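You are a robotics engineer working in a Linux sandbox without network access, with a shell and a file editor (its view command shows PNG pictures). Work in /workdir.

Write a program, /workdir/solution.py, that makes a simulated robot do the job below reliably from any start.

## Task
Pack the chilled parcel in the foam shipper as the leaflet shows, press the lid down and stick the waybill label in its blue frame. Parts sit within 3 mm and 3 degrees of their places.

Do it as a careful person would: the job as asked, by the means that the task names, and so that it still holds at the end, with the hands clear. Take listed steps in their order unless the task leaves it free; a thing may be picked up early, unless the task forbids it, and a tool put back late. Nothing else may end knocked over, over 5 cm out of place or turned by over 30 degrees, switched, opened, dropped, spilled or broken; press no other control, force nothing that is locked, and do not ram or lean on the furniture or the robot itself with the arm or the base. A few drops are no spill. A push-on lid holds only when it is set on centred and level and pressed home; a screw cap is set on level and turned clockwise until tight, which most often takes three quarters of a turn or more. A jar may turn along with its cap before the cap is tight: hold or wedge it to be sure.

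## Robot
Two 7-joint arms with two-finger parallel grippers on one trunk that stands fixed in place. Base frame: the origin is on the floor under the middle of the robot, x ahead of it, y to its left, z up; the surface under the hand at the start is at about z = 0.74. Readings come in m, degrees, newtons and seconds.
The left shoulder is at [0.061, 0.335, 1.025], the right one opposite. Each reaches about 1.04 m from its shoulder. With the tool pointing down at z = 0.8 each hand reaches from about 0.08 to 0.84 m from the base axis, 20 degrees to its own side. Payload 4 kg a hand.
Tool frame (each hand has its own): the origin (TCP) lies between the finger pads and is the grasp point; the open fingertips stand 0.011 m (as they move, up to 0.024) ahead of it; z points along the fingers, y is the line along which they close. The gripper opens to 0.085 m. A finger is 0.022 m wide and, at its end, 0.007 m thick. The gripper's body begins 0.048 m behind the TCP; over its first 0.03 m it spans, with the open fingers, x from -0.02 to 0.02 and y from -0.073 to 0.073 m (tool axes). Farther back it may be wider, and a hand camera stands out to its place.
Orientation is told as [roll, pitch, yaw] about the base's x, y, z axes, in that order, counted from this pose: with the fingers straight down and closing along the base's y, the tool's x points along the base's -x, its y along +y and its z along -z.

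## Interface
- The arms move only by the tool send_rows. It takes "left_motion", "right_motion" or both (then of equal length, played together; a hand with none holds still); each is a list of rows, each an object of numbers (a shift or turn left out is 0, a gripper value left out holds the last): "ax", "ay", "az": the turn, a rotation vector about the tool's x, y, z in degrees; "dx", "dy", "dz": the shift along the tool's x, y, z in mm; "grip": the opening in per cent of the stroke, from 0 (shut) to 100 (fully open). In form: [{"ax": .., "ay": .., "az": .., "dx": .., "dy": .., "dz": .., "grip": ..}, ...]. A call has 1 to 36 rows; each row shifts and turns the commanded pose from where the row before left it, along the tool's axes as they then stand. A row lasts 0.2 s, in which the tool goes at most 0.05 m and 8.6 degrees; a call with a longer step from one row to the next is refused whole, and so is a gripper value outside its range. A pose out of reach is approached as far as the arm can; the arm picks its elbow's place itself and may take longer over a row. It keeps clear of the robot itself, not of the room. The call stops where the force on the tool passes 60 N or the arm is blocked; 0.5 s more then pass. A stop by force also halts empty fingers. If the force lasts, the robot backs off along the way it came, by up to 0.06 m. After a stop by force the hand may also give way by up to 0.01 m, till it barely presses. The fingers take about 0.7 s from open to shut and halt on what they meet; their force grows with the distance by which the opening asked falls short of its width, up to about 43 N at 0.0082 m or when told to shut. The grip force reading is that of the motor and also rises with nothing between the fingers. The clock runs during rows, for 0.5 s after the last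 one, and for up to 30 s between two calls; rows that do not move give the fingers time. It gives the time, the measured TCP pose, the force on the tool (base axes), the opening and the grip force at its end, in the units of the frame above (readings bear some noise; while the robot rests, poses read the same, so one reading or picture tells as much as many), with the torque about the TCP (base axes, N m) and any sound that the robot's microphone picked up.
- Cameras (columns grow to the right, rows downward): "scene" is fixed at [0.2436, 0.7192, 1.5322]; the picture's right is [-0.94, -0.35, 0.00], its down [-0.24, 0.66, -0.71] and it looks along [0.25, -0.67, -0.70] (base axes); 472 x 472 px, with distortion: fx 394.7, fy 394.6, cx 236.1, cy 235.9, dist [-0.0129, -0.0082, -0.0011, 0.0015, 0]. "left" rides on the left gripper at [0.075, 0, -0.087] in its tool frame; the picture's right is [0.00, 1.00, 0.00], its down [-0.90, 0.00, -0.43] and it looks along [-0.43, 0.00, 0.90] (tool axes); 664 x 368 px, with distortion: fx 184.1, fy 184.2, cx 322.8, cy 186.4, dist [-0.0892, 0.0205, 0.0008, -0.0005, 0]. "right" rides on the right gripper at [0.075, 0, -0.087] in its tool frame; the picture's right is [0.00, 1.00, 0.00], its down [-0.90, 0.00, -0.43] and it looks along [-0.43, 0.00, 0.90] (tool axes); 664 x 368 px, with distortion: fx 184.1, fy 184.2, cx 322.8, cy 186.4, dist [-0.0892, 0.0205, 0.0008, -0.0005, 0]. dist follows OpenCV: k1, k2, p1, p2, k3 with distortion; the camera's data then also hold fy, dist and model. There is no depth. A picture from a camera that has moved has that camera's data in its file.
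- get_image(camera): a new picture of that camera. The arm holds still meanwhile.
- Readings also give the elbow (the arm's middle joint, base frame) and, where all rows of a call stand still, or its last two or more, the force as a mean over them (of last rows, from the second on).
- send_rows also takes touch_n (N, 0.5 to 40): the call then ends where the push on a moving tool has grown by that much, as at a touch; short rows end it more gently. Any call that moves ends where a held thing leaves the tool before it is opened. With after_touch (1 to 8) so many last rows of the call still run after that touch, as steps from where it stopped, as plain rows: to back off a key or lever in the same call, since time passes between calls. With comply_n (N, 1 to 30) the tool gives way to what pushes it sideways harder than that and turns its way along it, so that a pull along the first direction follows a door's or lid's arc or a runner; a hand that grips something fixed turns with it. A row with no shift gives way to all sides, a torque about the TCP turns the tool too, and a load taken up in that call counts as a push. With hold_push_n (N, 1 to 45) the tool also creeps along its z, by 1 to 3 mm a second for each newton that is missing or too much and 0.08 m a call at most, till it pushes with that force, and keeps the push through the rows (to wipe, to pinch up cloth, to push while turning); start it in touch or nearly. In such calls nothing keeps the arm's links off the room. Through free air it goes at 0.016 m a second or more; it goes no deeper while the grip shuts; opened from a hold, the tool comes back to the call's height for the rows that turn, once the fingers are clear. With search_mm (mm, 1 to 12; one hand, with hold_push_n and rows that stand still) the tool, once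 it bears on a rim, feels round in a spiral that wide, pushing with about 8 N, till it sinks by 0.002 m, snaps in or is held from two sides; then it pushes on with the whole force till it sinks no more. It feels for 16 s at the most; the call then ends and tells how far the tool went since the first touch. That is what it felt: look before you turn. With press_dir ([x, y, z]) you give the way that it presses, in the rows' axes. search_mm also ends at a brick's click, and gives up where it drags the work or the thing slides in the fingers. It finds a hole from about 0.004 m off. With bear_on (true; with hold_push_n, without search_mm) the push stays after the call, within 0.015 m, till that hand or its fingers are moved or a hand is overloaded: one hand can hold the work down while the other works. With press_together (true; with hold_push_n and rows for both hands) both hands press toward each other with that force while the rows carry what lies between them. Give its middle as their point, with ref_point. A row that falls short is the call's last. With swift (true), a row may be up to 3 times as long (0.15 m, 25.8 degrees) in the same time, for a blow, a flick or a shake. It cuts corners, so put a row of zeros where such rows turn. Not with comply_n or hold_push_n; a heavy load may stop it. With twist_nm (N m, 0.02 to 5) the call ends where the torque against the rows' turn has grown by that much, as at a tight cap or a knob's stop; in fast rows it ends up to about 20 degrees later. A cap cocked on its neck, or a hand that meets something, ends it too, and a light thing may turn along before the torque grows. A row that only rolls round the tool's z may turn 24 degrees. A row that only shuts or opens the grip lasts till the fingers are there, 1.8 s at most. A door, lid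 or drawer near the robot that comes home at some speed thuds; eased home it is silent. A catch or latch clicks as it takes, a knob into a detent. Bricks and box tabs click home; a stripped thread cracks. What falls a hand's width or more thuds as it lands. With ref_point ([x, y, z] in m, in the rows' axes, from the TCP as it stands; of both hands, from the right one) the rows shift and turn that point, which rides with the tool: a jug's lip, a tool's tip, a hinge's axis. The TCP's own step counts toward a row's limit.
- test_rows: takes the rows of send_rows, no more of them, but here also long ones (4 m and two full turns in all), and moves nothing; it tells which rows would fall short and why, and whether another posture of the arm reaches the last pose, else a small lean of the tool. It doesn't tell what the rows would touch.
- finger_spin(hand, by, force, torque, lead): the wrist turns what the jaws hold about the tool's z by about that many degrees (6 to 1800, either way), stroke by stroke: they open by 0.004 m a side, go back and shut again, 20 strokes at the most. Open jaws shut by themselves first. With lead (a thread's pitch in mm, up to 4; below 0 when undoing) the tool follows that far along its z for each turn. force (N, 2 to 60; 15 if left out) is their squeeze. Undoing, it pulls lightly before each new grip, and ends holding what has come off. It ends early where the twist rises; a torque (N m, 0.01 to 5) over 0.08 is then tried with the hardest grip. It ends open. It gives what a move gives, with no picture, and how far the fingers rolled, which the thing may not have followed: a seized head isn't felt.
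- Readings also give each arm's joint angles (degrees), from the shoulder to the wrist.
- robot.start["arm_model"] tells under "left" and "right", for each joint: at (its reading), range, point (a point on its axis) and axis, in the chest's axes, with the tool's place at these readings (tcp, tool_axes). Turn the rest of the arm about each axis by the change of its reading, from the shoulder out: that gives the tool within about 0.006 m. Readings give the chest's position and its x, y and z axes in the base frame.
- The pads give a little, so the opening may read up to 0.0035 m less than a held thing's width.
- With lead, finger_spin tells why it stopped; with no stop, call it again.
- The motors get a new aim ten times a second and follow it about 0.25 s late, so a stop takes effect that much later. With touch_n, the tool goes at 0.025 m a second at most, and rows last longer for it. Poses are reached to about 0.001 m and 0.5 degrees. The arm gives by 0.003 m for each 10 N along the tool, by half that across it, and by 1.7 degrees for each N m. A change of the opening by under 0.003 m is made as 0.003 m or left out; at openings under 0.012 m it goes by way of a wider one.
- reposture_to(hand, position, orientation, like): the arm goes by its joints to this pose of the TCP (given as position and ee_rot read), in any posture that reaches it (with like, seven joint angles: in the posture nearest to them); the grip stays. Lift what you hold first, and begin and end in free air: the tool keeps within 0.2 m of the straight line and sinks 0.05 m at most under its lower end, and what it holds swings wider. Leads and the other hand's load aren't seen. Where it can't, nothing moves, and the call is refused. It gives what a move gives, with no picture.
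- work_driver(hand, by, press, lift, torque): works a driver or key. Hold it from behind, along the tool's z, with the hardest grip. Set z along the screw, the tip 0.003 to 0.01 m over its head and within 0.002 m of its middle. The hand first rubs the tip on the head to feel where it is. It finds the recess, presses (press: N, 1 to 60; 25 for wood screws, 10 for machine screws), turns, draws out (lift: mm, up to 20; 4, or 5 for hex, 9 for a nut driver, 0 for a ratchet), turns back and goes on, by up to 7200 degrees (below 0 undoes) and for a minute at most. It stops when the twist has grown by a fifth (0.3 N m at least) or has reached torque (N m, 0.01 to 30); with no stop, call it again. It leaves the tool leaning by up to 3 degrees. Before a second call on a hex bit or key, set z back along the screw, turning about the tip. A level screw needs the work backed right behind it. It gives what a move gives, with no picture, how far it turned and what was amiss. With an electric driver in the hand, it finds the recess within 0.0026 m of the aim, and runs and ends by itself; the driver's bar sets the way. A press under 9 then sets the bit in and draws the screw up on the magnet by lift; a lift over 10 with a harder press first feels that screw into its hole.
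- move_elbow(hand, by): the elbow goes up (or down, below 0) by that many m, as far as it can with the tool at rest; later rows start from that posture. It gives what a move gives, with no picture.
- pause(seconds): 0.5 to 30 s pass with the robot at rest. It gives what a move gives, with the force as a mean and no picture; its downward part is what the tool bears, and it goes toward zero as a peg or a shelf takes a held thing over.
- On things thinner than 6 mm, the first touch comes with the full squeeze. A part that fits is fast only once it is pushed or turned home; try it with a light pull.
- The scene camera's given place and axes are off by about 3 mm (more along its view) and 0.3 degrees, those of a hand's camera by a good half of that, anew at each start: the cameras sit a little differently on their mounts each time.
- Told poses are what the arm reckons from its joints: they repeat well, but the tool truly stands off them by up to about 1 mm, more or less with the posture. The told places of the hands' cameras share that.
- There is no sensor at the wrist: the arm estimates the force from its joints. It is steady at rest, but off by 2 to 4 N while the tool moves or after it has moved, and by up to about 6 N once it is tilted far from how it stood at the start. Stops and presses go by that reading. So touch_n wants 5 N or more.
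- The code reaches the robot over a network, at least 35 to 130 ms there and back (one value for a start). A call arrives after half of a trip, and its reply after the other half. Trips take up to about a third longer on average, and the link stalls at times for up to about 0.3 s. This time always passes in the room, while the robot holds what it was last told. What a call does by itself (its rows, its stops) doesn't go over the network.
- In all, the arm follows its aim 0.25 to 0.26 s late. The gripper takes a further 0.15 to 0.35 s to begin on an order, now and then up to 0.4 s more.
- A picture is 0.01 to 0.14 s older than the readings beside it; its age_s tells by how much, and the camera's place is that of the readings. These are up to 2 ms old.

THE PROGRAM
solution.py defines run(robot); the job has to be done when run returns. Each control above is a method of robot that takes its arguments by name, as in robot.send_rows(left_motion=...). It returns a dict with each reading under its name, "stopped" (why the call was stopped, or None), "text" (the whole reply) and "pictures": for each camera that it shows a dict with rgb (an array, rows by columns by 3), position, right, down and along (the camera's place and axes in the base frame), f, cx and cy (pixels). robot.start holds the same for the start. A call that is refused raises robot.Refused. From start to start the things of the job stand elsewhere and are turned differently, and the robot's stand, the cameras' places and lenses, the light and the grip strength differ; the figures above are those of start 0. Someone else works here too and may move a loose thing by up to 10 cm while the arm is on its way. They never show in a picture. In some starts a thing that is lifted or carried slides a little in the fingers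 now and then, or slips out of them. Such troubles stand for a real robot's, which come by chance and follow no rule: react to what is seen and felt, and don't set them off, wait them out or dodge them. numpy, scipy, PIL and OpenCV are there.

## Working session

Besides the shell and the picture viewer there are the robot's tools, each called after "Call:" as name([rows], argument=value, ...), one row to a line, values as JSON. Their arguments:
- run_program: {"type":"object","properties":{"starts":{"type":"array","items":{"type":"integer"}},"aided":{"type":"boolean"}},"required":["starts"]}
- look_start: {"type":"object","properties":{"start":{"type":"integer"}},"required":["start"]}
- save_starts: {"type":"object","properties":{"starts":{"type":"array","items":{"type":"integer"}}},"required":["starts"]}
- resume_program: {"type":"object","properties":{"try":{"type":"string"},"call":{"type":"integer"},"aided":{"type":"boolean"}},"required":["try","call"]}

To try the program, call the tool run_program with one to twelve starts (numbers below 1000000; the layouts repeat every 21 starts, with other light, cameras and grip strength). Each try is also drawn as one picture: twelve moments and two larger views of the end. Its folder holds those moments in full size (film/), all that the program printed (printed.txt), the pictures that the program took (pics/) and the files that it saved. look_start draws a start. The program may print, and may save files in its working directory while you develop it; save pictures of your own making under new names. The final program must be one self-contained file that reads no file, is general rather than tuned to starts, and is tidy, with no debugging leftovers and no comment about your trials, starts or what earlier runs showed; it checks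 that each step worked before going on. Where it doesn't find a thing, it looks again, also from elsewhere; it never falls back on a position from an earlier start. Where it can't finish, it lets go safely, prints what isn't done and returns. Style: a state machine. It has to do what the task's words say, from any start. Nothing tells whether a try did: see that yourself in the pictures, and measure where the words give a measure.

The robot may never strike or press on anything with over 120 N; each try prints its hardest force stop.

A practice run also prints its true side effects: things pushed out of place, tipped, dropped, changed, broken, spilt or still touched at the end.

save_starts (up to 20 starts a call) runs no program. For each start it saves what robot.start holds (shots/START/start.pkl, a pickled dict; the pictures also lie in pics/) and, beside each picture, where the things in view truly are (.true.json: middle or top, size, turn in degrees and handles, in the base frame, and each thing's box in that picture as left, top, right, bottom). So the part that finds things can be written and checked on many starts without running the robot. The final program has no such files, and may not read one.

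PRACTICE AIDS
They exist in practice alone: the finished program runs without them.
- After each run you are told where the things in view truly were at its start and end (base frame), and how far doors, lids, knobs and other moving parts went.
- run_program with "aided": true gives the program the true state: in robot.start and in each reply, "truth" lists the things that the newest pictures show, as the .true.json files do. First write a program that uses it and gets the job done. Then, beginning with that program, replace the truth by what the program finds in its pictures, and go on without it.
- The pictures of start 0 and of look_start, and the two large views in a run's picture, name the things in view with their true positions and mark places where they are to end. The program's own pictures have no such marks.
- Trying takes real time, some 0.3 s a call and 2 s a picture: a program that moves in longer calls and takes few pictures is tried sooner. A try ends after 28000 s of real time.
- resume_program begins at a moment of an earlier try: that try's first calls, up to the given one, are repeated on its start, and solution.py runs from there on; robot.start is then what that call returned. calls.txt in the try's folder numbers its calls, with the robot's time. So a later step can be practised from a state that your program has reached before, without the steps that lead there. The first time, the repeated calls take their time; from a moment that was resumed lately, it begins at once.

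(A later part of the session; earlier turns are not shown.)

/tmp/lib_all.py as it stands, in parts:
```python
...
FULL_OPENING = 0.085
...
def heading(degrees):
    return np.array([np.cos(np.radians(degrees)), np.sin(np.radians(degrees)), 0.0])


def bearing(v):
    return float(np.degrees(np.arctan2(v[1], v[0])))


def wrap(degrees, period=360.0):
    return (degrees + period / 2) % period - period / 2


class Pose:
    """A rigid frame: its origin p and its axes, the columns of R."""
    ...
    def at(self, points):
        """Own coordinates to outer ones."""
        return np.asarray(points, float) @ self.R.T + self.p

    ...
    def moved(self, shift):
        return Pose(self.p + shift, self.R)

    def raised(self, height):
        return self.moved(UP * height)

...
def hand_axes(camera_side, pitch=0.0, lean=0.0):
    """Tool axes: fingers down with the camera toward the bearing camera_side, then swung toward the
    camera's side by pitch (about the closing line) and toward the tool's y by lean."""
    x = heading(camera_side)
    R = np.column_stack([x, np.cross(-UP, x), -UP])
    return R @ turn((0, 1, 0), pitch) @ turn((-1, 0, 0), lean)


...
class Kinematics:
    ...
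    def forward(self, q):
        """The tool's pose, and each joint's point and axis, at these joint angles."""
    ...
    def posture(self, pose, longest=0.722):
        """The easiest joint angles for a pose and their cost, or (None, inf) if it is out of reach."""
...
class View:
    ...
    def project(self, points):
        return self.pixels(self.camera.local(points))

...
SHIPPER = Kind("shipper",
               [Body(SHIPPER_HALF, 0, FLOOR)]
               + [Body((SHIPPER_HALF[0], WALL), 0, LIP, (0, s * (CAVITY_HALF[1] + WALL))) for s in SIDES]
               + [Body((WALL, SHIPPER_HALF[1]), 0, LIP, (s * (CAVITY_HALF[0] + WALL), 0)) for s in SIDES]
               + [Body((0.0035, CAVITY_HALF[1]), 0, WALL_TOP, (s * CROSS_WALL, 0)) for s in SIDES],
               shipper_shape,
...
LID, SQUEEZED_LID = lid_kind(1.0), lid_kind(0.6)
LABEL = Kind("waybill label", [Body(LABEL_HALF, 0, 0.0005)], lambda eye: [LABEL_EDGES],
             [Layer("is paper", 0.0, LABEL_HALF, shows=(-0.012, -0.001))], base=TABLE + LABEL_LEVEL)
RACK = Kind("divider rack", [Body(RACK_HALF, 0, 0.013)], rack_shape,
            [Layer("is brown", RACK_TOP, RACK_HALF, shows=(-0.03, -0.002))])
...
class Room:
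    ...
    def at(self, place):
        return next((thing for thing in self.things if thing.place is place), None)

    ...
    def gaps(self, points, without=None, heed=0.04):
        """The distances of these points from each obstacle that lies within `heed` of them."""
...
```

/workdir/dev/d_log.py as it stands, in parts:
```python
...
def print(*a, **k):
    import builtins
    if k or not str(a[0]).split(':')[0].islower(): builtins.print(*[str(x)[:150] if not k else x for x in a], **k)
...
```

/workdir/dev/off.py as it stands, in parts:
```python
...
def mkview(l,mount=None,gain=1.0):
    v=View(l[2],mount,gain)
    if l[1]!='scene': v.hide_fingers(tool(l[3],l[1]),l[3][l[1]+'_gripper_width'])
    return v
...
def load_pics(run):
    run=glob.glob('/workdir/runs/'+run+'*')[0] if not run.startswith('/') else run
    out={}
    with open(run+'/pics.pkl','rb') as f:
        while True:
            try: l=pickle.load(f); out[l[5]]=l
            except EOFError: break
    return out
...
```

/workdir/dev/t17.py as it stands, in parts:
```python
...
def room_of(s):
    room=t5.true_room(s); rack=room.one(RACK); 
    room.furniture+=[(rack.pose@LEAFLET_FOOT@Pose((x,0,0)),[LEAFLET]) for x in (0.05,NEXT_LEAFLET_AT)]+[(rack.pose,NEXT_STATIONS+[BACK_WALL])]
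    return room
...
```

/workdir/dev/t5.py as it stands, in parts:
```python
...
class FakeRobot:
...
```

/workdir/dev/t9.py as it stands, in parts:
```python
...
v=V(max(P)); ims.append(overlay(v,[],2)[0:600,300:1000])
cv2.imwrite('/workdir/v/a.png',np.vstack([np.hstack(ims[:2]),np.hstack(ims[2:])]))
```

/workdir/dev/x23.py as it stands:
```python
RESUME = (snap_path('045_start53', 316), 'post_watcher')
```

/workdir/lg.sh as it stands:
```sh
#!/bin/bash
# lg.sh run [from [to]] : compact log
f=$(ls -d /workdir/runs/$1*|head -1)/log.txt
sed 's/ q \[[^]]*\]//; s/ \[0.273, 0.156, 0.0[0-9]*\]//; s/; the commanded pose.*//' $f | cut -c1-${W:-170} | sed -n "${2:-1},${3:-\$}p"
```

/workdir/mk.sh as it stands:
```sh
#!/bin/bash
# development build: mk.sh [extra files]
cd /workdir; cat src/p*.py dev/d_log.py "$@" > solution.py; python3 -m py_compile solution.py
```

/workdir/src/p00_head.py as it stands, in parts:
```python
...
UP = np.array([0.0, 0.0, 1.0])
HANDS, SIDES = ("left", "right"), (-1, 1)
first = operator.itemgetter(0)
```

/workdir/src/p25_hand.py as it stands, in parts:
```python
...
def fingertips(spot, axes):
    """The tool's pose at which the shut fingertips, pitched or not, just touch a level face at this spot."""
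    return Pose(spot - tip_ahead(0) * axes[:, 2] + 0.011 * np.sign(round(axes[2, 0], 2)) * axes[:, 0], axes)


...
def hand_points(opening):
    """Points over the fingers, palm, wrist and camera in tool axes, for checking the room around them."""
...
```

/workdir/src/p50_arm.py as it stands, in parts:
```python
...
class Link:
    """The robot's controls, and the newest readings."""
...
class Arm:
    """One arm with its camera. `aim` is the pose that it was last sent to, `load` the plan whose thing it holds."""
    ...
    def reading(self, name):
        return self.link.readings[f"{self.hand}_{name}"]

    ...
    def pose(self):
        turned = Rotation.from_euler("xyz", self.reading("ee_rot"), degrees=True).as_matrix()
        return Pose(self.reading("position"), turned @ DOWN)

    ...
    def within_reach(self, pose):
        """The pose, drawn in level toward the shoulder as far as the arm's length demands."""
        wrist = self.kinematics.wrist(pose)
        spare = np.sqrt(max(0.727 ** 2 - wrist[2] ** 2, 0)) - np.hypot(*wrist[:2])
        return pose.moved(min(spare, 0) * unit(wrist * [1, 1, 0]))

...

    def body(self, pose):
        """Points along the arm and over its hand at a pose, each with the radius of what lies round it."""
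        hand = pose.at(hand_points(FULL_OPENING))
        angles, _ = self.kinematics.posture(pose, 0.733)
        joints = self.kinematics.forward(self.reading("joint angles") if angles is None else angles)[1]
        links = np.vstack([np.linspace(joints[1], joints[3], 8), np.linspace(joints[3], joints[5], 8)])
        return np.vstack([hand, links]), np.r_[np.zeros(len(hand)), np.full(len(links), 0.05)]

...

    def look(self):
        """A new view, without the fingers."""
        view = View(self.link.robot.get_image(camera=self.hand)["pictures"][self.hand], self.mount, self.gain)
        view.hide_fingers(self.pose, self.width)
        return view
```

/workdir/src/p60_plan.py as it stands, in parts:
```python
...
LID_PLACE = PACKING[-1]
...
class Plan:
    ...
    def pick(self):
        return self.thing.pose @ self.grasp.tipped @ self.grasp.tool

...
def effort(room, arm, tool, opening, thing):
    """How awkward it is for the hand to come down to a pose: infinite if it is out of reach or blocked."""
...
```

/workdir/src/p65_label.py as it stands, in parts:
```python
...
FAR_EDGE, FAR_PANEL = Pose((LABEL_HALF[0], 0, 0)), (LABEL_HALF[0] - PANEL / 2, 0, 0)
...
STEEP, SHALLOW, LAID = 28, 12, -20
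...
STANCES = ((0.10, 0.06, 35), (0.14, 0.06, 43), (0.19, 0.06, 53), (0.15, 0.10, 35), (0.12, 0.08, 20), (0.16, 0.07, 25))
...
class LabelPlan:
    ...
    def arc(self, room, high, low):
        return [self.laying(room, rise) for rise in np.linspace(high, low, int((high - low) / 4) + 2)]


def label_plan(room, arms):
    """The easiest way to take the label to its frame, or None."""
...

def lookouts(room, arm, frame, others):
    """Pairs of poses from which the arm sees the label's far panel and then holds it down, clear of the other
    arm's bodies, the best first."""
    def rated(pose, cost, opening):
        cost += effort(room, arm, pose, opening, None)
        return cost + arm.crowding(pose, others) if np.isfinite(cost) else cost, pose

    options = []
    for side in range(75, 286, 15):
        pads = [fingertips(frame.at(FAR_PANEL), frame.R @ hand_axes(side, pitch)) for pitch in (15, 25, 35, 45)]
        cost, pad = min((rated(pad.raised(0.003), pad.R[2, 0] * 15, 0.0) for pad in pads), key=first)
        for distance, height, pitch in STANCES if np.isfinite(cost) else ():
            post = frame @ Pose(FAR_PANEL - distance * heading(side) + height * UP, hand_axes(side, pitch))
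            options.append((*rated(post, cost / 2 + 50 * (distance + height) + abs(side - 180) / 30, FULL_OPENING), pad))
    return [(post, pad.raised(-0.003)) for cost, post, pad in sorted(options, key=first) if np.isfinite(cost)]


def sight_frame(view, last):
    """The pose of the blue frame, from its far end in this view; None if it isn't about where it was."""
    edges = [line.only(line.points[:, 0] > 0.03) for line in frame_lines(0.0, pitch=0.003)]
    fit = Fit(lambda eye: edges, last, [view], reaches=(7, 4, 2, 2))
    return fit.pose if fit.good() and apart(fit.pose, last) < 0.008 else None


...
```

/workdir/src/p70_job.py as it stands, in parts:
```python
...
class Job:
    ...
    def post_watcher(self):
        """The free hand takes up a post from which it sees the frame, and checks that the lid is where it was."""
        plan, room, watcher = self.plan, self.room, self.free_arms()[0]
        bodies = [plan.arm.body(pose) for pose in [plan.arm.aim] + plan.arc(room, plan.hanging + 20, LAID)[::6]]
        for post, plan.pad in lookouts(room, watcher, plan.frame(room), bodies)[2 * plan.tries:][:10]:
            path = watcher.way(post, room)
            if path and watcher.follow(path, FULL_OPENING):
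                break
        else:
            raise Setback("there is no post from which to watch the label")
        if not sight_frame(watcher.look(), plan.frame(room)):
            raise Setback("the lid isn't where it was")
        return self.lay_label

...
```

```bash
cd /workdir && python3 - <<'E'
p='src/p50_arm.py'; s=open(p).read()
a=s.index('    def body(self'); b=s.index('    def look(self')
s=s[:a]+'''    def body(self, pose, opening):
        """Points along the arm and over its hand at a pose, each with the radius of what lies round it."""
        hand = pose.at(hand_points(opening))
        angles, _ = self.kinematics.posture(pose, 0.733)
        joints = self.kinematics.forward(self.reading("joint angles") if angles is None else angles)[1]
        links = np.vstack([np.linspace(joints[1], joints[3], 8), np.linspace(joints[3], joints[5], 8)])
        return np.vstack([hand, links]), np.r_[np.zeros(len(hand)), np.full(len(links), 0.05)]

    def crowding(self, pose, opening, others):
        """A cost that grows as the arm at this pose nears the other arm's bodies, and is infinite close by."""
        points, radii = self.body(pose, opening)
        gap = min((spatial.distance.cdist(points, other) - radii[:, None] - thick).min() for other, thick in others)
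        return 0.6 / gap if gap > 0.03 else np.inf

'''+s[b:]
open(p,'w').write(s)
p='src/p65_label.py'; s=open(p).read()
a=s.index('def lookouts('); b=s.index('def sight_frame(')
s=s[:a]+'''def lookouts(room, arm, plan):
    """Pairs of poses from which the arm sees the label's far panel and then holds it down, clear of the arm that
    lays it, the best first."""
    def rated(pose, cost, opening, others):
        cost += effort(room, arm, pose, opening, None)
        return cost + (arm.crowding(pose, opening, others) if np.isfinite(cost) else 0), pose

    frame, options = plan.frame(room), []
    bodies = [plan.arm.body(pose, plan.release) for pose in plan.arc(room, plan.hanging + 20, LAID)[::-6] + [plan.arm.aim]]
    for side in range(75, 286, 15):
        pads = [fingertips(frame.at(FAR_PANEL) + 0.003 * UP, frame.R @ hand_axes(side, pitch)) for pitch in (15, 25, 35, 45)]
        cost, pad = min((rated(pad, 15 * pad.R[2, 0], 0.0, bodies[:1]) for pad in pads), key=first)
        for distance, height, pitch in STANCES if np.isfinite(cost) else ():
            post = frame @ Pose(FAR_PANEL - distance * heading(side) + height * UP, hand_axes(side, pitch))
            options.append((*rated(post, cost / 2 + 50 * (distance + height) + abs(side - 180) / 30, FULL_OPENING, bodies), pad))
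    return [(post, pad.raised(-0.003)) for cost, post, pad in sorted(options, key=first) if np.isfinite(cost)]


'''+s[b:]
open(p,'w').write(s)
p='src/p70_job.py'; s=open(p).read()
a=s.index('        bodies = [plan.arm.body('); b=s.index('        for post, plan.pad in')
s=s[:a]+s[b:]
s=s.replace("lookouts(room, watcher, plan.frame(room), bodies)","lookouts(room, watcher, plan)")
open(p,'w').write(s)
E
cat dev/t20.py
```

```text
from t17 import *
rng=np.random.default_rng(0)
for s in range(20):
    o=[]
    for k in range(5):
        link=Link(t5.FakeRobot(s)); arms=[Arm(link,h) for h in HANDS]; room=room_of(s); sh=room.one(SHIPPER)
        room.things=[t for t in room.things if t.kind in (SHIPPER,LID,LABEL,RACK)]
        if k:
            while 1:
                p=sh.pose.moved(heading(rng.uniform(0,360))*rng.uniform(0.04,0.1))
                if room.gaps(p.at(SHIPPER.corners)+0.005*UP,sh,0.003)[2:].min(initial=1)>0.002 and p.at(SHIPPER.corners)[:,0].min()>0.24: sh.pose=p; break
        lid=room.one(LID); lid.pose=sh.pose@LID_PLACE.pose; lid.place=LID_PLACE
        plan=label_plan(room,arms)
        if not plan: o.append('NOPLAN'); continue
        w=[a for a in arms if a is not plan.arm][0]
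        plan.arm.aim=plan.arm.within_reach(plan.pick().moved(-0.03*plan.thing.pose.R[:,0]).raised(0.19)); w.aim=w.rest
        path=plan.arc(room,plan.hanging+20,LAID); F=plan.frame(room)
        posts=lookouts(room,w,F,[plan.arm.body(p) for p in [plan.arm.aim]+path[::6]])
        if posts: w.aim=posts[0]
        h,pads=easiest_press(room,[w],[F.at(FAR_PANEL)],[plan.arm.body(path[-1])])
        o.append('%s%s/%d/%s'%(plan.arm.hand[0],sh.pose.p[:2].round(2).tolist(),len(posts),'T' if h else '---'))
    print(s,*o)
```

```bash
cd /workdir/dev && cat t17.py | head -30; cat > t20.py <<'E'
from off import *
import t5
from t5 import room_of
rng=np.random.default_rng(0)
def one(s):
    o=[]
    for k in range(4):
        link=Link(t5.FakeRobot(s)); arms=[Arm(link,h) for h in HANDS]; room=room_of(s); sh=room.one(SHIPPER)
        room.things=[t for t in room.things if t.kind in (SHIPPER,LID,LABEL,RACK)]
        if k:
            while 1:
                p=sh.pose.moved(heading(rng.uniform(0,360))*rng.uniform(0.04,0.1))
                if room.gaps(p.at(SHIPPER.corners)+0.005*UP,sh,0.003)[2:].min(initial=1)>0.002 and p.at(SHIPPER.corners)[:,0].min()>0.24: sh.pose=p; break
        lid=room.one(LID); lid.pose=sh.pose@LID_PLACE.pose; lid.place=LID_PLACE
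        plan=label_plan(room,arms)
        if not plan: o.append('NOPLAN'); continue
        w=[a for a in arms if a is not plan.arm][0]
        plan.arm.aim=plan.arm.within_reach(plan.pick().moved(-0.03*plan.thing.pose.R[:,0]).raised(0.19)); w.aim=w.rest
        posts=lookouts(room,w,plan); F=plan.frame(room)
        o.append('%s s%d n%d %s |'%(plan.arm.hand[0],plan.slope,len(posts),'side %d p%d/%d'%(wrap(bearing(F.R.T@posts[0][0].R[:,0])),np.degrees(np.arcsin(posts[0][0].R[2,0])),np.degrees(np.arcsin(posts[0][1].R[2,0]))) if posts else 'NONE'))
    return '%d '%s+' '.join(o)
from multiprocessing import Pool
with Pool(8) as P:
    for l in P.map(one,range(20)): print(l)
E
nproc; time python3 t20.py
```

```text
from off import *
import t5
def room_of(s):
    room=t5.true_room(s); rack=room.one(RACK); 
    room.furniture+=[(rack.pose@LEAFLET_FOOT@Pose((x,0,0)),[LEAFLET]) for x in (0.05,NEXT_LEAFLET_AT)]+[(rack.pose,NEXT_STATIONS+[BACK_WALL])]
    return room
if __name__=='__main__':
  for s in range(20):
    link=Link(t5.FakeRobot(s)); arms=[Arm(link,h) for h in HANDS]; room=room_of(s); sh=room.one(SHIPPER); t0=time.process_time()
    if not room.one(LABEL): print(s,'no label'); continue
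    room.things=[t for t in room.things if t.kind in (SHIPPER,LID,LABEL,RACK)]
    lid=room.one(LID); lid.pose=sh.pose@LID_PLACE.pose; lid.place=LID_PLACE
    plan=label_plan(room,arms); t1=time.process_time()
    if not plan: print(s,'NO PLAN'); continue
    w=[a for a in arms if a is not plan.arm][0]
    plan.arm.aim=plan.arm.within_reach(plan.pick().moved(-0.03*plan.thing.pose.R[:,0]).raised(0.19)); w.aim=w.rest
    path=plan.arc(room,plan.hanging+20,LAID)
    bodies=[plan.arm.body(p) for p in [plan.arm.aim]+path[::6]]
    posts=lookouts(room,w,plan.frame(room),bodies); t2=time.process_time()
    F=plan.frame(room)
    if posts: w.aim=posts[0]
    h,pads=easiest_press(room,[w],[F.at(FAR_PANEL)],[plan.arm.body(path[-1])]); t3=time.process_time()
    slope=lambda p:np.degrees(np.arcsin(-p.R[2,2]))
    print(s,plan.arm.hand,'lab',plan.thing.pose.p[:2].round(2),'sh',sh.pose.p[:2].round(2),'pinch %.0f lay %.0f swing %d dir %.0f'%(slope(plan.pinch),plan.slope,plan.swing,F.yaw),'posts',len(posts),posts and (F.local(posts[0].p)[:2].round(2).tolist(),round(0.6/w.crowding(posts[0],bodies),3)),
          'tack',h and (round(wrap(bearing(pads[0].R[:,0])-F.yaw)),round(np.degrees(np.arcsin(pads[0].R[2,0]))),round(0.6/w.crowding(pads[0],[plan.arm.body(path[-1])]),3)),'t %.1f %.1f %.1f'%(t1-t0,t2-t1,t3-t2))
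2Traceback (most recent call last):
  File "/workdir/dev/t20.py", line 3, in <module>
    from t5 import room_of
ImportError: cannot import name 'room_of' from 't5' (/workdir/dev/t5.py)

real	0m0.807s
user	0m0.792s
sys	0m0.108s
```

```bash
cd /workdir/dev && sed -i 's/from t5 import room_of/from t17 import room_of/; s/Pool(8)/Pool(2)/' t20.py && time python3 t20.py
```

```text
0 r s44 n54 side -180 p35/25 | r s44 n0 NONE | r s44 n54 side -180 p35/25 | NOPLAN
1 r s50 n24 side -120 p43/25 | r s44 n28 side -120 p43/15 | r s44 n27 side -120 p43/15 | r s56 n14 side 165 p20/35 |
2 r s44 n55 side -180 p34/24 | r s44 n56 side -180 p34/24 | r s44 n53 side -180 p34/24 | r s44 n53 side -180 p34/24 |
3 r s44 n27 side -120 p43/14 | r s50 n27 side -135 p43/35 | r s44 n23 side -120 p43/14 | r s44 n24 side -120 p43/14 |
4 r s44 n53 side -180 p35/25 | r s44 n55 side -180 p35/25 | r s44 n48 side -180 p35/25 | r s44 n54 side -180 p35/25 |
5 r s44 n53 side -180 p35/25 | r s44 n53 side -180 p35/25 | r s44 n54 side -180 p35/25 | r s44 n51 side -180 p35/25 |
6 r s44 n54 side -180 p34/24 | r s44 n0 NONE | r s44 n56 side -180 p34/24 | r s44 n48 side -150 p43/24 |
7 r s44 n56 side -180 p35/25 | r s44 n53 side -180 p35/25 | r s44 n53 side -180 p35/25 | r s44 n54 side -180 p35/25 |
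8 r s50 n9 side 105 p24/45 | r s56 n8 side 120 p24/34 | r s56 n6 side 135 p19/34 | r s62 n25 side -150 p43/45 |
9 r s56 n5 side 150 p19/35 | r s50 n26 side -135 p43/35 | r s44 n25 side -120 p43/14 | r s50 n27 side -135 p43/35 |
10 r s56 n12 side -180 p19/34 | r s50 n23 side -120 p43/24 | r s50 n28 side -135 p43/34 | r s44 n28 side -120 p43/14 |
11 r s44 n56 side -180 p34/24 | r s44 n55 side -180 p34/24 | r s44 n56 side -180 p34/24 | r s44 n55 side -180 p34/24 |
12 r s44 n19 side -105 p43/14 | r s44 n20 side -105 p43/14 | r s44 n17 side -105 p43/14 | r s44 n21 side -120 p35/14 |
13 r s44 n52 side -180 p34/24 | r s44 n53 side -180 p34/24 | r s44 n52 side -180 p34/24 | r s44 n54 side -180 p34/24 |
14 r s44 n53 side -180 p35/25 | r s44 n54 side -180 p35/25 | r s44 n54 side -180 p35/25 | r s44 n55 side -180 p35/25 |
15 r s44 n54 side -180 p35/25 | r s44 n52 side -180 p35/25 | r s44 n54 side -180 p35/25 | r s44 n55 side -180 p35/25 |
16 r s44 n53 side -180 p35/25 | r s44 n53 side -180 p35/25 | r s44 n54 side -180 p35/25 | r s44 n56 side -180 p35/25 |
17 r s44 n54 side -180 p35/25 | r s44 n55 side -180 p35/25 | r s44 n49 side -180 p35/25 | r s44 n52 side -180 p35/25 |
18 r s44 n31 side -135 p43/25 | r s56 n11 side 120 p25/45 | r s56 n25 side -135 p43/35 | r s56 n10 side 120 p25/35 |
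19 r s44 n53 side -180 p35/25 | r s44 n47 side -180 p35/25 | r s44 n49 side -180 p35/25 | r s44 n55 side -180 p35/25 |
real	0m44.125s
user	1m16.911s
sys	0m4.528s
```

```bash
cd /workdir && ./mk.sh dev/x23.py
```

```text
(no output)
```

Call:
resume_program(try="045_start53", call=316, aided=true)

```text
start 53: the program ran to its end; ended at 603 s after 77 calls; force stops 0; side effects: none; picture: runs/047_start53/film.png
truly, at the start (base frame, m): foam shipper middle [0.581, -0.056, 0.771], turned -87.0 degrees; long divider middle [0.763, -0.07, 0.767], turned -90.0 degrees; short divider middle [0.725, -0.07, 0.767], turned -90.0 degrees; short divider middle [0.687, -0.07, 0.767], turned -90.0 degrees; chilli sauce bottle middle [0.449, -0.336, 0.779], turned 9.0 degrees; honey bottle middle [0.386, -0.065, 0.779], turned 14.0 degrees; chilli sauce bottle middle [0.618, -0.266, 0.779], turned -134.0 degrees; chilli sauce bottle middle [0.558, -0.406, 0.779], turned 14.0 degrees; honey bottle middle [0.471, -0.467, 0.779], turned 118.0 degrees; chilli sauce bottle middle [0.371, -0.156, 0.779], turned 121.0 degrees; ice brick middle [0.428, 0.215, 0.774], turned 25.0 degrees; ice brick middle [0.703, 0.355, 0.774], turned 165.0 degrees; ice brick middle [0.454, 0.335, 0.774], turned 35.0 degrees; ice brick middle [0.589, 0.305, 0.774], turned -77.0 degrees; foam lid middle [0.636, 0.184, 0.777], turned -1.0 degrees; waybill label middle [0.768, -0.368, 0.815], turned -66.0 degrees
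truly, at the end (base frame, m): foam shipper middle [0.586, -0.054, 0.771], turned -87.0 degrees; foam lid middle [0.587, -0.054, 0.831], turned -87.0 degrees; waybill label middle [0.586, -0.055, 0.85], turned 3.0 degrees; post cap middle [0.355, 0.539, 0.747], turned -90.0 degrees; post cap middle [0.355, 0.595, 0.747], turned -90.0 degrees; print head middle [0.555, -0.6, 0.765], turned -90.0 degrees; platen roller middle [0.495, -0.62, 0.755], turned -90.0 degrees; post cap middle [0.355, 0.651, 0.747], turned -90.0 degrees; roll cover middle [0.66, -0.595, 0.785], turned -90.0 degrees
The parcel is packed, shut and labelled.
```

```bash
cd /workdir && W=200 ./lg.sh 047 | awk '/== post_watcher/{f=1} /#35[5-9]/{f=0} /== inspect_label/{f=1} f' | grep -v "sight_frame\] share [01].[09]" | cut -c1-130
```

```text
== post_watcher #316 t469.6 
  #318 t474.3 send_ l n17 [0.5762, 0.0874, 0.909] F [-0.5, 0.6, 3.7] w 0.0848 0.0 
  #319 pic left | label-lid [-338.9, -128.1, 141.0] yaw -68.0 tilt 44 z [0.931, 1.013] lid tilt 0 | lid true-believed [-0.2, 0.4, 
== lay_label #319 t474.3 
  #321 t478.1 send_ r n15 [0.5843, -0.0627, 0.9919] F [-1.5, -1.1, 0.8] w 0.0003 23.3 
  #322 t481.7 send_ r n15 [0.5859, -0.0989, 0.93] F [0.1, -1.8, 1.0] w 0.0003 23.6 
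  #323 pic left | label-lid [12.0, -0.6, 57.0] yaw 0.0 tilt 37 z [0.85, 0.927] lid tilt 0 | lid true-believed [-0.2, 0.4, -0.0]
     match [0.1, 0.1, 0.1, 27.2] 0.97
== stick_label #323 t481.7 
  #324 t484.1 send_ r n7 [0.5862, -0.1071, 0.9117] F [-0.6, 0.8, 0.1] w 0.0003 22.9 
  #325 pic left | label-lid [8.0, -0.4, 48.0] yaw 0.0 tilt 27 z [0.85, 0.908] lid tilt 0 | lid true-believed [-0.2, 0.4, -0.0]
     match [0.1, -0.0, 0.2, 13.3] 0.95
  #326 t487.3 send_ r n11 [0.5865, -0.1125, 0.8876] F [0.2, -1.1, 1.0] w 0.0003 23.3 
  #327 pic left | label-lid [5.0, 0.7, 36.0] yaw 0.0 tilt 3 z [0.85, 0.884] lid tilt 0 | lid true-believed [0.8, 0.4, -0.0]
     match [-0.2, 0.7, 0.1, 4.4] 0.96
  #328 t489.3 send_ l n5 [0.5815, -0.0121, 0.9063] F [-0.9, 0.2, 2.7] w 0.0 24.1 
  #329 t491.0 send_ l n6 [0.5818, -0.0117, 0.8779] F [-0.3, -0.8, 2.0] w 0.0 23.2 
  #330 t493.6 send_ l n10 [0.5824, -0.0121, 0.8695] F [-0.3, 0.7, 6.7] w 0.0 21.0 
  #331 t494.8 send_ r n1 [0.5861, -0.1131, 0.8884] F [-2.4, -1.0, -0.5] w 0.0119 0.1 
  #332 t497.4 send_ r n10 [0.5879, -0.1415, 0.9155] F [-3.6, -0.7, -0.8] w 0.0119 0.0 
  #333 t498.8 send_ r n4 [0.5873, -0.1411, 0.9758] F [-1.8, -0.2, -2.7] w 0.0119 0.0 
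  #334 t500.4 send_ l n5 [0.5815, -0.0118, 0.8995] F [-0.3, 0.5, 0.8] w 0.0 23.2 
  #335 t501.9 send_ l n5 [0.5762, 0.0879, 0.9093] F [-0.2, 0.1, 2.1] w 0.0853 0.0 
  #336 pic left | label-lid [-0.9, 1.0, 19.0] yaw 0.0 tilt 0 z [0.849, 0.851] lid tilt 0 | lid true-believed [0.8, 0.4, -0.0]
     match [-0.6, 0.8, 0.0, -3.2] 0.9
== choose #336 t501.9 
== press_label #336 t501.9 
  #338 t506.8 send_ l n17 [0.4199, 0.4495, 1.0216] F [-1.1, -0.4, 0.5] w 0.0853 0.1 
  #340 t508.9 send_ r n7 [0.5816, -0.0293, 0.9036] F [0.6, 0.9, -0.9] w 0.0 24.9 
  #341 t510.7 send_ r n6 [0.5815, -0.0294, 0.8747] F [-0.7, 0.6, -0.3] w 0.0 25.0 
  #342 t513.3 send_ r n10 [0.5825, -0.0288, 0.8684] F [-3.6, -0.4, 11.2] w 0.0 20.6 
  #343 t514.6 send_ r n4 [0.5822, -0.0295, 0.9023] F [-1.6, -0.5, -1.4] w 0.0 24.9 
  #344 t516.4 send_ r n6 [0.5474, -0.0308, 0.8764] F [-0.5, 0.3, -0.4] w 0.0 24.9 
  #345 t519.0 send_ r n10 [0.5478, -0.0303, 0.8671] F [-1.8, 0.3, 11.5] w 0.0 20.7 
  #346 t520.4 send_ r n4 [0.5477, -0.031, 0.903] F [0.4, 0.0, -2.1] w 0.0 25.0 
  #347 t522.4 send_ r n7 [0.6163, -0.028, 0.8755] F [0.3, 2.0, 0.2] w 0.0 25.7 
  #348 t525.0 send_ r n10 [0.6169, -0.0269, 0.8668] F [0.1, -1.4, 11.1] w 0.0 21.3 
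  #349 t526.4 send_ r n4 [0.6156, -0.0275, 0.9005] F [1.0, -0.5, -1.5] w 0.0 25.1 
  #350 t528.4 send_ r n7 [0.5807, -0.0032, 0.8758] F [0.5, 0.3, -1.5] w 0.0 25.6 
  #351 t531.0 send_ r n10 [0.5812, -0.0025, 0.8663] F [-0.3, 0.1, 9.6] w 0.0 24.5 
  #352 t532.3 send_ r n4 [0.5811, -0.0027, 0.9019] F [-0.4, -0.3, -3.4] w 0.0 25.6 
  #353 t534.1 send_ r n6 [0.5466, -0.0053, 0.8753] F [0.9, 0.0, 1.4] w 0.0 25.0 
  #354 t536.7 send_ r n10 [0.5466, -0.0047, 0.8663] F [-2.7, 0.2, 10.9] w 0.0 20.9 
== inspect_label #388 t598.7 
  #390 t599.9 send_ r n2 [0.5574, -0.0561, 0.9432] F [-2.1, -1.5, -2.0] w 0.0853 0.0 
  #391 pic right | label-lid [-0.9, 1.0, 19.0] yaw 0.0 tilt 0 z [0.849, 0.852] lid tilt 0 | lid true-believed [0.3, 0.4, -0.0]
     match [-0.2, 0.9, 0.0, 0.0] 0.91
== finish #391 t599.9 
  #393 t603.2 send_ r n11 [0.4191, -0.4491, 1.0203] F [-0.9, 1.5, -1.3] w 0.0853 0.0 
== end t603.2
```

```bash
cd /workdir/dev && cat > crop.py <<'E'
# crop.py out cols scale w h run:n,n : crops round the label/lid centre
from off import *
ims=[]; sc=float(sys.argv[3]); W,H=int(sys.argv[4]),int(sys.argv[5]); name=os.environ.get('T','waybill label')
for a in sys.argv[6:]:
    run,ns=a.split(':'); P=load_pics(run)
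    for n in map(int,ns.split(',')):
        l=P[n]; v=mkview(l); ts=[t for t in l[4] if t['name']==name]; t=max(ts,key=lambda t:t['tilt']); u=v.project(np.array(t['centre']))
        im=cv2.getRectSubPix(np.clip(v.rgb,0,255).astype(np.uint8)[...,::-1].copy(),(W,H),tuple(map(float,u))); im=cv2.resize(im,None,fx=sc,fy=sc,interpolation=cv2.INTER_CUBIC)
        cv2.putText(im,'%s #%d'%(run,n),(3,12),0,0.45,(0,255,255)); ims.append(im); print(run,n,{k:v for k,v in t.items() if k not in('name','box')})
c=int(sys.argv[2])
while len(ims)%c: ims.append(np.zeros_like(ims[0]))
cv2.imwrite('/workdir/v/'+sys.argv[1]+'.png',np.vstack([np.hstack(ims[i:i+c]) for i in range(0,len(ims),c)]))
E
python3 crop.py a 3 2.6 200 170 047:327,336,391 045_start51:389 045_start43:402 044:393; grep -h "label-lid" ../runs/045_start{45,47,48,49,50}/log.txt | grep "z \[0.8[45]., 0.85" | cut -c1-100;  grep -h "label-lid" ../runs/045_start{45,47,48,49,50}/log.txt | grep "19.0\]" | cut -c1-100
```

```text
047 327 {'centre': [0.583, -0.05, 0.867], 'size': [0.092, 0.13, 0.0], 'yaw': 3.0, 'tilt': 3, 'foot_top_z': [0.85, 0.884]}
047 336 {'centre': [0.583, -0.056, 0.85], 'size': [0.092, 0.13, 0.0], 'yaw': 3.0, 'tilt': 0, 'foot_top_z': [0.849, 0.851]}
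047 391 {'centre': [0.586, -0.055, 0.85], 'size': [0.092, 0.13, 0.0], 'yaw': 3.0, 'tilt': 0, 'foot_top_z': [0.849, 0.852]}
045_start51 389 {'centre': [0.396, -0.001, 0.85], 'size': [0.092, 0.13, 0.0], 'yaw': 93.0, 'tilt': 0, 'foot_top_z': [0.849, 0.851]}
045_start43 402 {'centre': [0.446, -0.017, 0.85], 'size': [0.092, 0.13, 0.0], 'yaw': -91.0, 'tilt': 0, 'foot_top_z': [0.85, 0.85]}
044 393 {'centre': [0.508, 0.026, 0.85], 'size': [0.092, 0.13, 0.0], 'yaw': -103.0, 'tilt': 0, 'foot_top_z': [0.85, 0.85]}
  #386 pic right | label-lid [0.0, 0.0, 19.0] yaw 0.0 tilt 0 z [0.85, 0.85] lid tilt 0 | lid true-be
  #389 pic right | label-lid [0.0, 0.0, 19.0] yaw 0.0 tilt 0 z [0.85, 0.85] lid tilt 0 | lid true-be
  #387 pic right | label-lid [-2.0, -0.2, 19.0] yaw 0.0 tilt 0 z [0.85, 0.85] lid tilt 0 | lid true-
  #390 pic right | label-lid [-2.0, -0.2, 19.0] yaw 0.0 tilt 0 z [0.85, 0.85] lid tilt 0 | lid true-
  #381 pic right | label-lid [-1.0, 0.0, 19.0] yaw 0.0 tilt 0 z [0.85, 0.85] lid tilt 0 | lid true-b
  #384 pic right | label-lid [-1.0, 0.0, 19.0] yaw 0.0 tilt 0 z [0.85, 0.85] lid tilt 0 | lid true-b
  #388 pic right | label-lid [-1.0, -1.0, 19.0] yaw 0.0 tilt 0 z [0.85, 0.85] lid tilt 0 | lid true-
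  #391 pic right | label-lid [-1.0, -1.0, 19.0] yaw 0.0 tilt 0 z [0.85, 0.85] lid tilt 0 | lid true-
  #410 pic right | label-lid [-0.9, 0.4, 19.0] yaw 0.0 tilt 0 z [0.85, 0.85] lid tilt 0 | lid true-b
  #413 pic right | label-lid [-0.9, 0.4, 19.0] yaw 0.0 tilt 0 z [0.85, 0.85] lid tilt 0 | lid true-b
```

View /workdir/v/a.png

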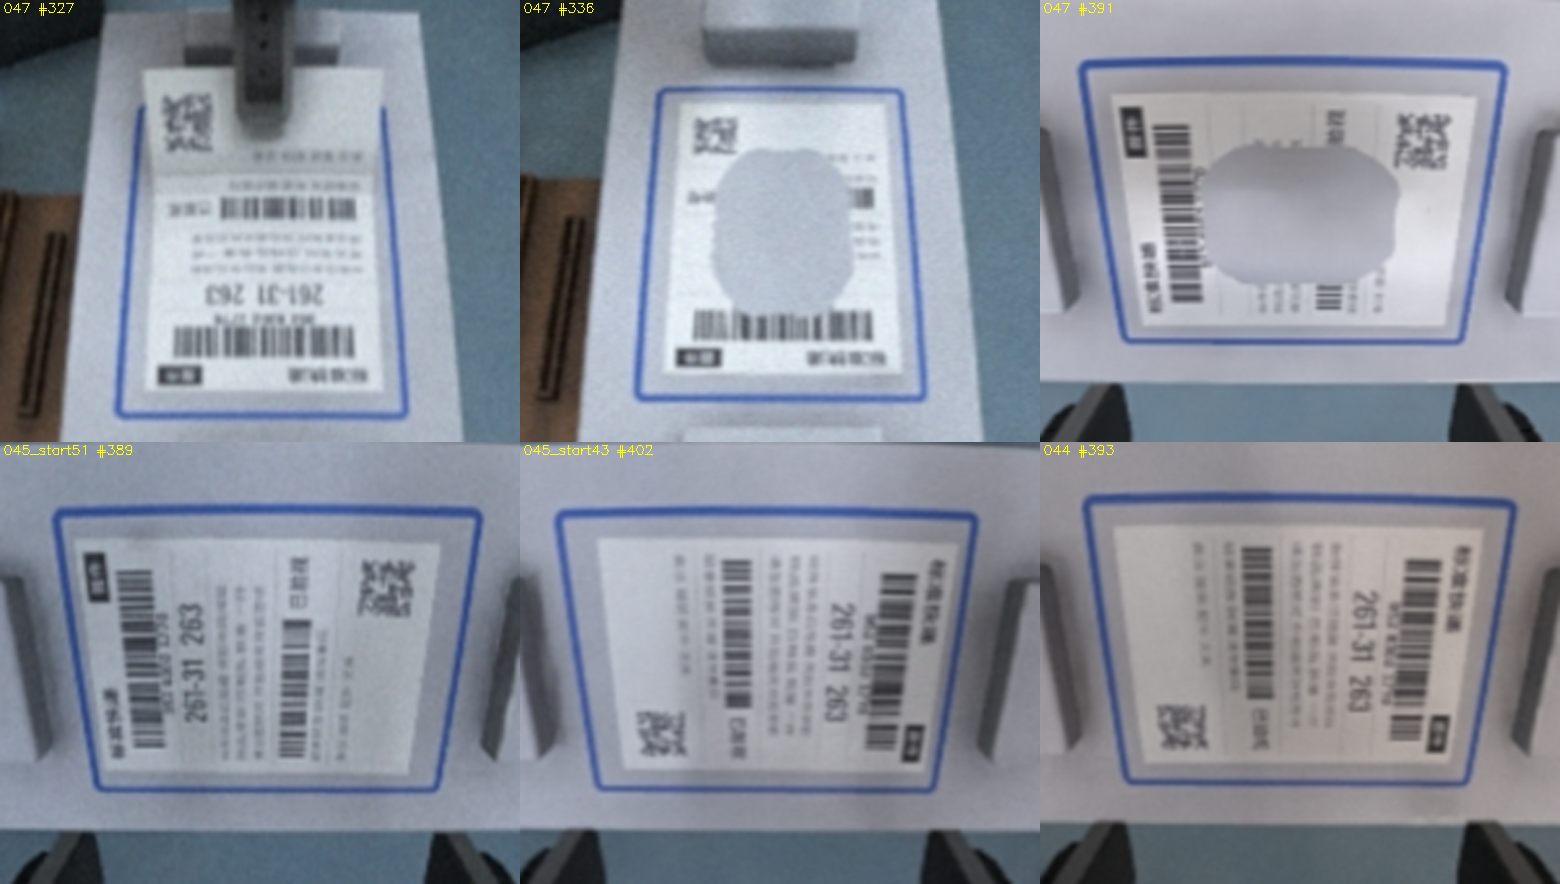

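```bash
cd /workdir && for r in 026 027 028 029 030 031 032 033 034 035 036 037 038 039 040; do echo "$r: $(grep -h 'label-lid' runs/${r}_*/log.txt | tail -1 | cut -c1-100)"; done; W=150 ./lg.sh 034 | awk '/== stick_label/{f=1} /== press_label/{f=0} f' | grep -v sight_frame; for r in 035 036 037 038 039; do echo "--- $r";  W=130 ./lg.sh $r | grep -v sight_frame | grep "label-lid\|^--\|truth" | head -24; done
```

```text
026:   #390 pic left | label-lid [224.0, -317.0, -18.0] yaw -4.0 tilt 0 z [0.815, 0.816] lid tilt 1
027:   #619 pic right | label-lid [157.0, -214.0, -19.0] yaw -87.0 tilt 0 z [0.815, 0.816] lid tilt 1
028:   #349 pic left | label-lid [227.0, -318.0, -16.0] yaw -4.0 tilt 0 z [0.815, 0.816] lid tilt 0
029:   #399 pic left | label-lid [226.0, -317.0, -16.0] yaw -4.0 tilt 0 z [0.815, 0.816] lid tilt 0
030:   #713 pic right | label-lid [154.0, -223.0, -16.0] yaw -86.0 tilt 0 z [0.815, 0.816] lid tilt 0
031:   #391 pic left | label-lid [229.0, -314.0, -16.0] yaw -5.0 tilt 0 z [0.815, 0.816] lid tilt 0
032:   #595 pic left | label-lid [-0.7, -14.0, 75.0] yaw 0.0 tilt 84 z [0.925, 1.012] lid tilt 48 | lid t
033:   #579 pic left | label-lid [33.0, -0.7, 48.0] yaw 0.0 tilt 89 z [0.912, 0.996] lid tilt 11 | lid tr
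034:   #624 pic right | label-lid [3.0, 0.9, 19.0] yaw -1.0 tilt 0 z [0.85, 0.85] lid tilt 0 | lid true-b
035:   #582 pic left | label-lid [0.1, 2.0, 19.0] yaw 0.0 tilt 0 z [0.85, 0.85] lid tilt 0 | lid true-bel
036:   #574 pic left | label-lid [0.1, 1.0, 19.0] yaw 0.0 tilt 0 z [0.85, 0.85] lid tilt 0 | lid true-bel
037:   #645 pic right | label-lid [-0.9, 1.0, 19.0] yaw 0.0 tilt 0 z [0.85, 0.85] lid tilt 0 | lid true-b
038:   #568 pic left | label-lid [8.1, 1.6, 45.0] yaw 0.0 tilt 24 z [0.85, 0.903] lid tilt 0 | lid true-b
039:   #568 pic left | label-lid [8.1, 1.6, 45.0] yaw 0.0 tilt 24 z [0.85, 0.903] lid tilt 0 | lid true-b
040:   #582 pic right | label-lid [8.1, 1.6, 45.0] yaw 0.0 tilt 24 z [0.85, 0.903] lid tilt 0 | lid true-
== stick_label #558 t721.0 
  #559 t723.4 send_ r n7 [0.6223, -0.206, 0.9128] F [-1.2, 0.7, 1.8] w 0.0003 37.0 
  #560 pic left | label-lid [9.0, 0.5, 48.0] yaw -1.0 tilt 27 z [0.85, 0.909] lid tilt 0 | lid true-believed [-0.1, -0.3, 0.0]
     match [0.2, -0.4, -0.5, 11.8] 0.95
  #561 t726.5 send_ r n11 [0.6223, -0.2114, 0.8889] F [0.1, -0.8, 1.3] w 0.0003 38.0 
  #563 t734.0 send_ l n33 [0.6182, -0.0981, 0.9064] F [0.0, -1.4, 1.8] w 0.0 36.1 
  #564 t735.8 send_ l n6 [0.6192, -0.0976, 0.8776] F [-1.4, -3.3, 2.4] w 0.0 36.3 
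  #565 t738.3 send_ l n10 [0.6193, -0.0986, 0.8703] F [-2.3, -2.0, 9.9] w 0.0 35.2 
  #566 t739.7 send_ l n4 [0.6184, -0.0981, 0.9058] F [-2.2, -0.6, 2.0] w 0.0 36.3 
  #567 t740.9 send_ r n1 [0.6222, -0.2114, 0.8891] F [0.4, -0.8, 0.3] w 0.012 0.0 
  #568 t743.2 send_ r n9 [0.6235, -0.2402, 0.9171] F [-0.4, 0.8, -3.3] w 0.012 0.1 
  #569 t744.4 send_ r n3 [0.6241, -0.2402, 0.9767] F [-0.9, -0.6, -0.2] w 0.012 0.1 
== choose #569 t744.4 
--- 035
-- rise 12
  #560 pic left | label-lid [9.1, 1.5, 48.0] yaw 0.0 tilt 27 z [0.85, 0.909] lid tilt 0 | lid true-believed [-0.1, -0.3, 0.0]
-- rise 4
  #562 pic left | label-lid [8.1, 1.6, 44.0] yaw 0.0 tilt 22 z [0.85, 0.899] lid tilt 0 | lid true-believed [-0.1, -0.3, 0.0]
-- rise 0
  #564 pic left | label-lid [6.1, 1.7, 41.0] yaw 0.0 tilt 16 z [0.85, 0.894] lid tilt 0 | lid true-believed [-0.1, 0.7, 0.0]
-- rise -4
  #566 pic left | label-lid [5.1, 1.7, 40.0] yaw 0.0 tilt 13 z [0.85, 0.892] lid tilt 0 | lid true-believed [-0.1, 1.7, 0.0]
-- rise -10
  #568 pic left | label-lid [5.1, 1.7, 39.0] yaw 0.0 tilt 9 z [0.85, 0.889] lid tilt 0 | lid true-believed [-0.1, 0.7, 0.0]
-- rise -20
  #570 pic left | label-lid [5.1, 1.7, 36.0] yaw 0.0 tilt 3 z [0.85, 0.885] lid tilt 0 | lid true-believed [-0.1, -0.3, 0.0]
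-- tacked
  #578 pic left | label-lid [6.1, 1.7, 36.0] yaw 0.0 tilt 6 z [0.85, 0.885] lid tilt 0 | lid true-believed [-0.1, -0.3, 0.0]
-- open
  #580 pic left | label-lid [3.1, 1.8, 35.0] yaw 0.0 tilt 13 z [0.85, 0.882] lid tilt 0 | lid true-believed [-0.1, -0.3, 0.0]
-- away
  #582 pic left | label-lid [0.1, 2.0, 19.0] yaw 0.0 tilt 0 z [0.85, 0.85] lid tilt 0 | lid true-believed [-0.1, -0.3, 0.0]
--- 036
-- rise 12
  #560 pic left | label-lid [9.1, 1.5, 48.0] yaw 0.0 tilt 27 z [0.85, 0.909] lid tilt 0 | lid true-believed [-0.1, -0.3, 0.0]
-- rise -20
  #562 pic left | label-lid [5.1, 1.7, 36.0] yaw 0.0 tilt 3 z [0.85, 0.885] lid tilt 0 | lid true-believed [-0.1, -0.3, 0.0]
-- tacked
  #570 pic left | label-lid [6.1, 1.7, 36.0] yaw 0.0 tilt 6 z [0.85, 0.885] lid tilt 0 | lid true-believed [-0.1, -0.3, 0.0]
-- open
  #572 pic left | label-lid [4.1, 1.8, 34.0] yaw 0.0 tilt 6 z [0.85, 0.88] lid tilt 0 | lid true-believed [-0.1, -0.3, 0.0]
-- away
  #574 pic left | label-lid [0.1, 1.0, 19.0] yaw 0.0 tilt 0 z [0.85, 0.85] lid tilt 0 | lid true-believed [-0.1, -0.3, 0.0]
--- 037
-- before
  #575 pic right | label-lid [-0.9, 1.0, 19.0] yaw 0.0 tilt 0 z [0.85, 0.851] lid tilt 0 | lid true-believed [-1.1, 0.7, 0.0]
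-- 0.026
  #589 pic right | label-lid [0.1, 1.0, 19.0] yaw 0.0 tilt 0 z [0.85, 0.851] lid tilt 0 | lid true-believed [-0.1, 0.7, 0.0]
-- 0.052
  #603 pic right | label-lid [-0.9, 1.0, 19.0] yaw 0.0 tilt 0 z [0.85, 0.85] lid tilt 0 | lid true-believed [-0.1, 1.7, 0.0]
-- 0
  #617 pic right | label-lid [-0.9, 1.0, 19.0] yaw 0.0 tilt 0 z [0.85, 0.85] lid tilt 0 | lid true-believed [0.9, 1.7, 0.0]
-- -0.026
  #631 pic right | label-lid [-0.9, 1.0, 19.0] yaw 0.0 tilt 0 z [0.85, 0.851] lid tilt 0 | lid true-believed [1.9, 1.7, 0.0]
-- -0.052
  #645 pic right | label-lid [-0.9, 1.0, 19.0] yaw 0.0 tilt 0 z [0.85, 0.85] lid tilt 0 | lid true-believed [1.9, 1.7, 0.0]
--- 038
-- rise
  #560 pic left | label-lid [8.1, 1.6, 45.0] yaw 0.0 tilt 24 z [0.85, 0.903] lid tilt 0 | lid true-believed [-0.1, -0.3, 0.0]
-- tacked
  #568 pic left | label-lid [8.1, 1.6, 45.0] yaw 0.0 tilt 24 z [0.85, 0.903] lid tilt 0 | lid true-believed [-0.1, -0.3, 0.0]
--- 039
-- rise
  #560 pic left | label-lid [8.1, 1.6, 45.0] yaw 0.0 tilt 24 z [0.85, 0.903] lid tilt 0 | lid true-believed [-0.1, -0.3, 0.0]
-- tacked
  #568 pic left | label-lid [8.1, 1.6, 45.0] yaw 0.0 tilt 24 z [0.85, 0.903] lid tilt 0 | lid true-believed [-0.1, -0.3, 0.0]
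```

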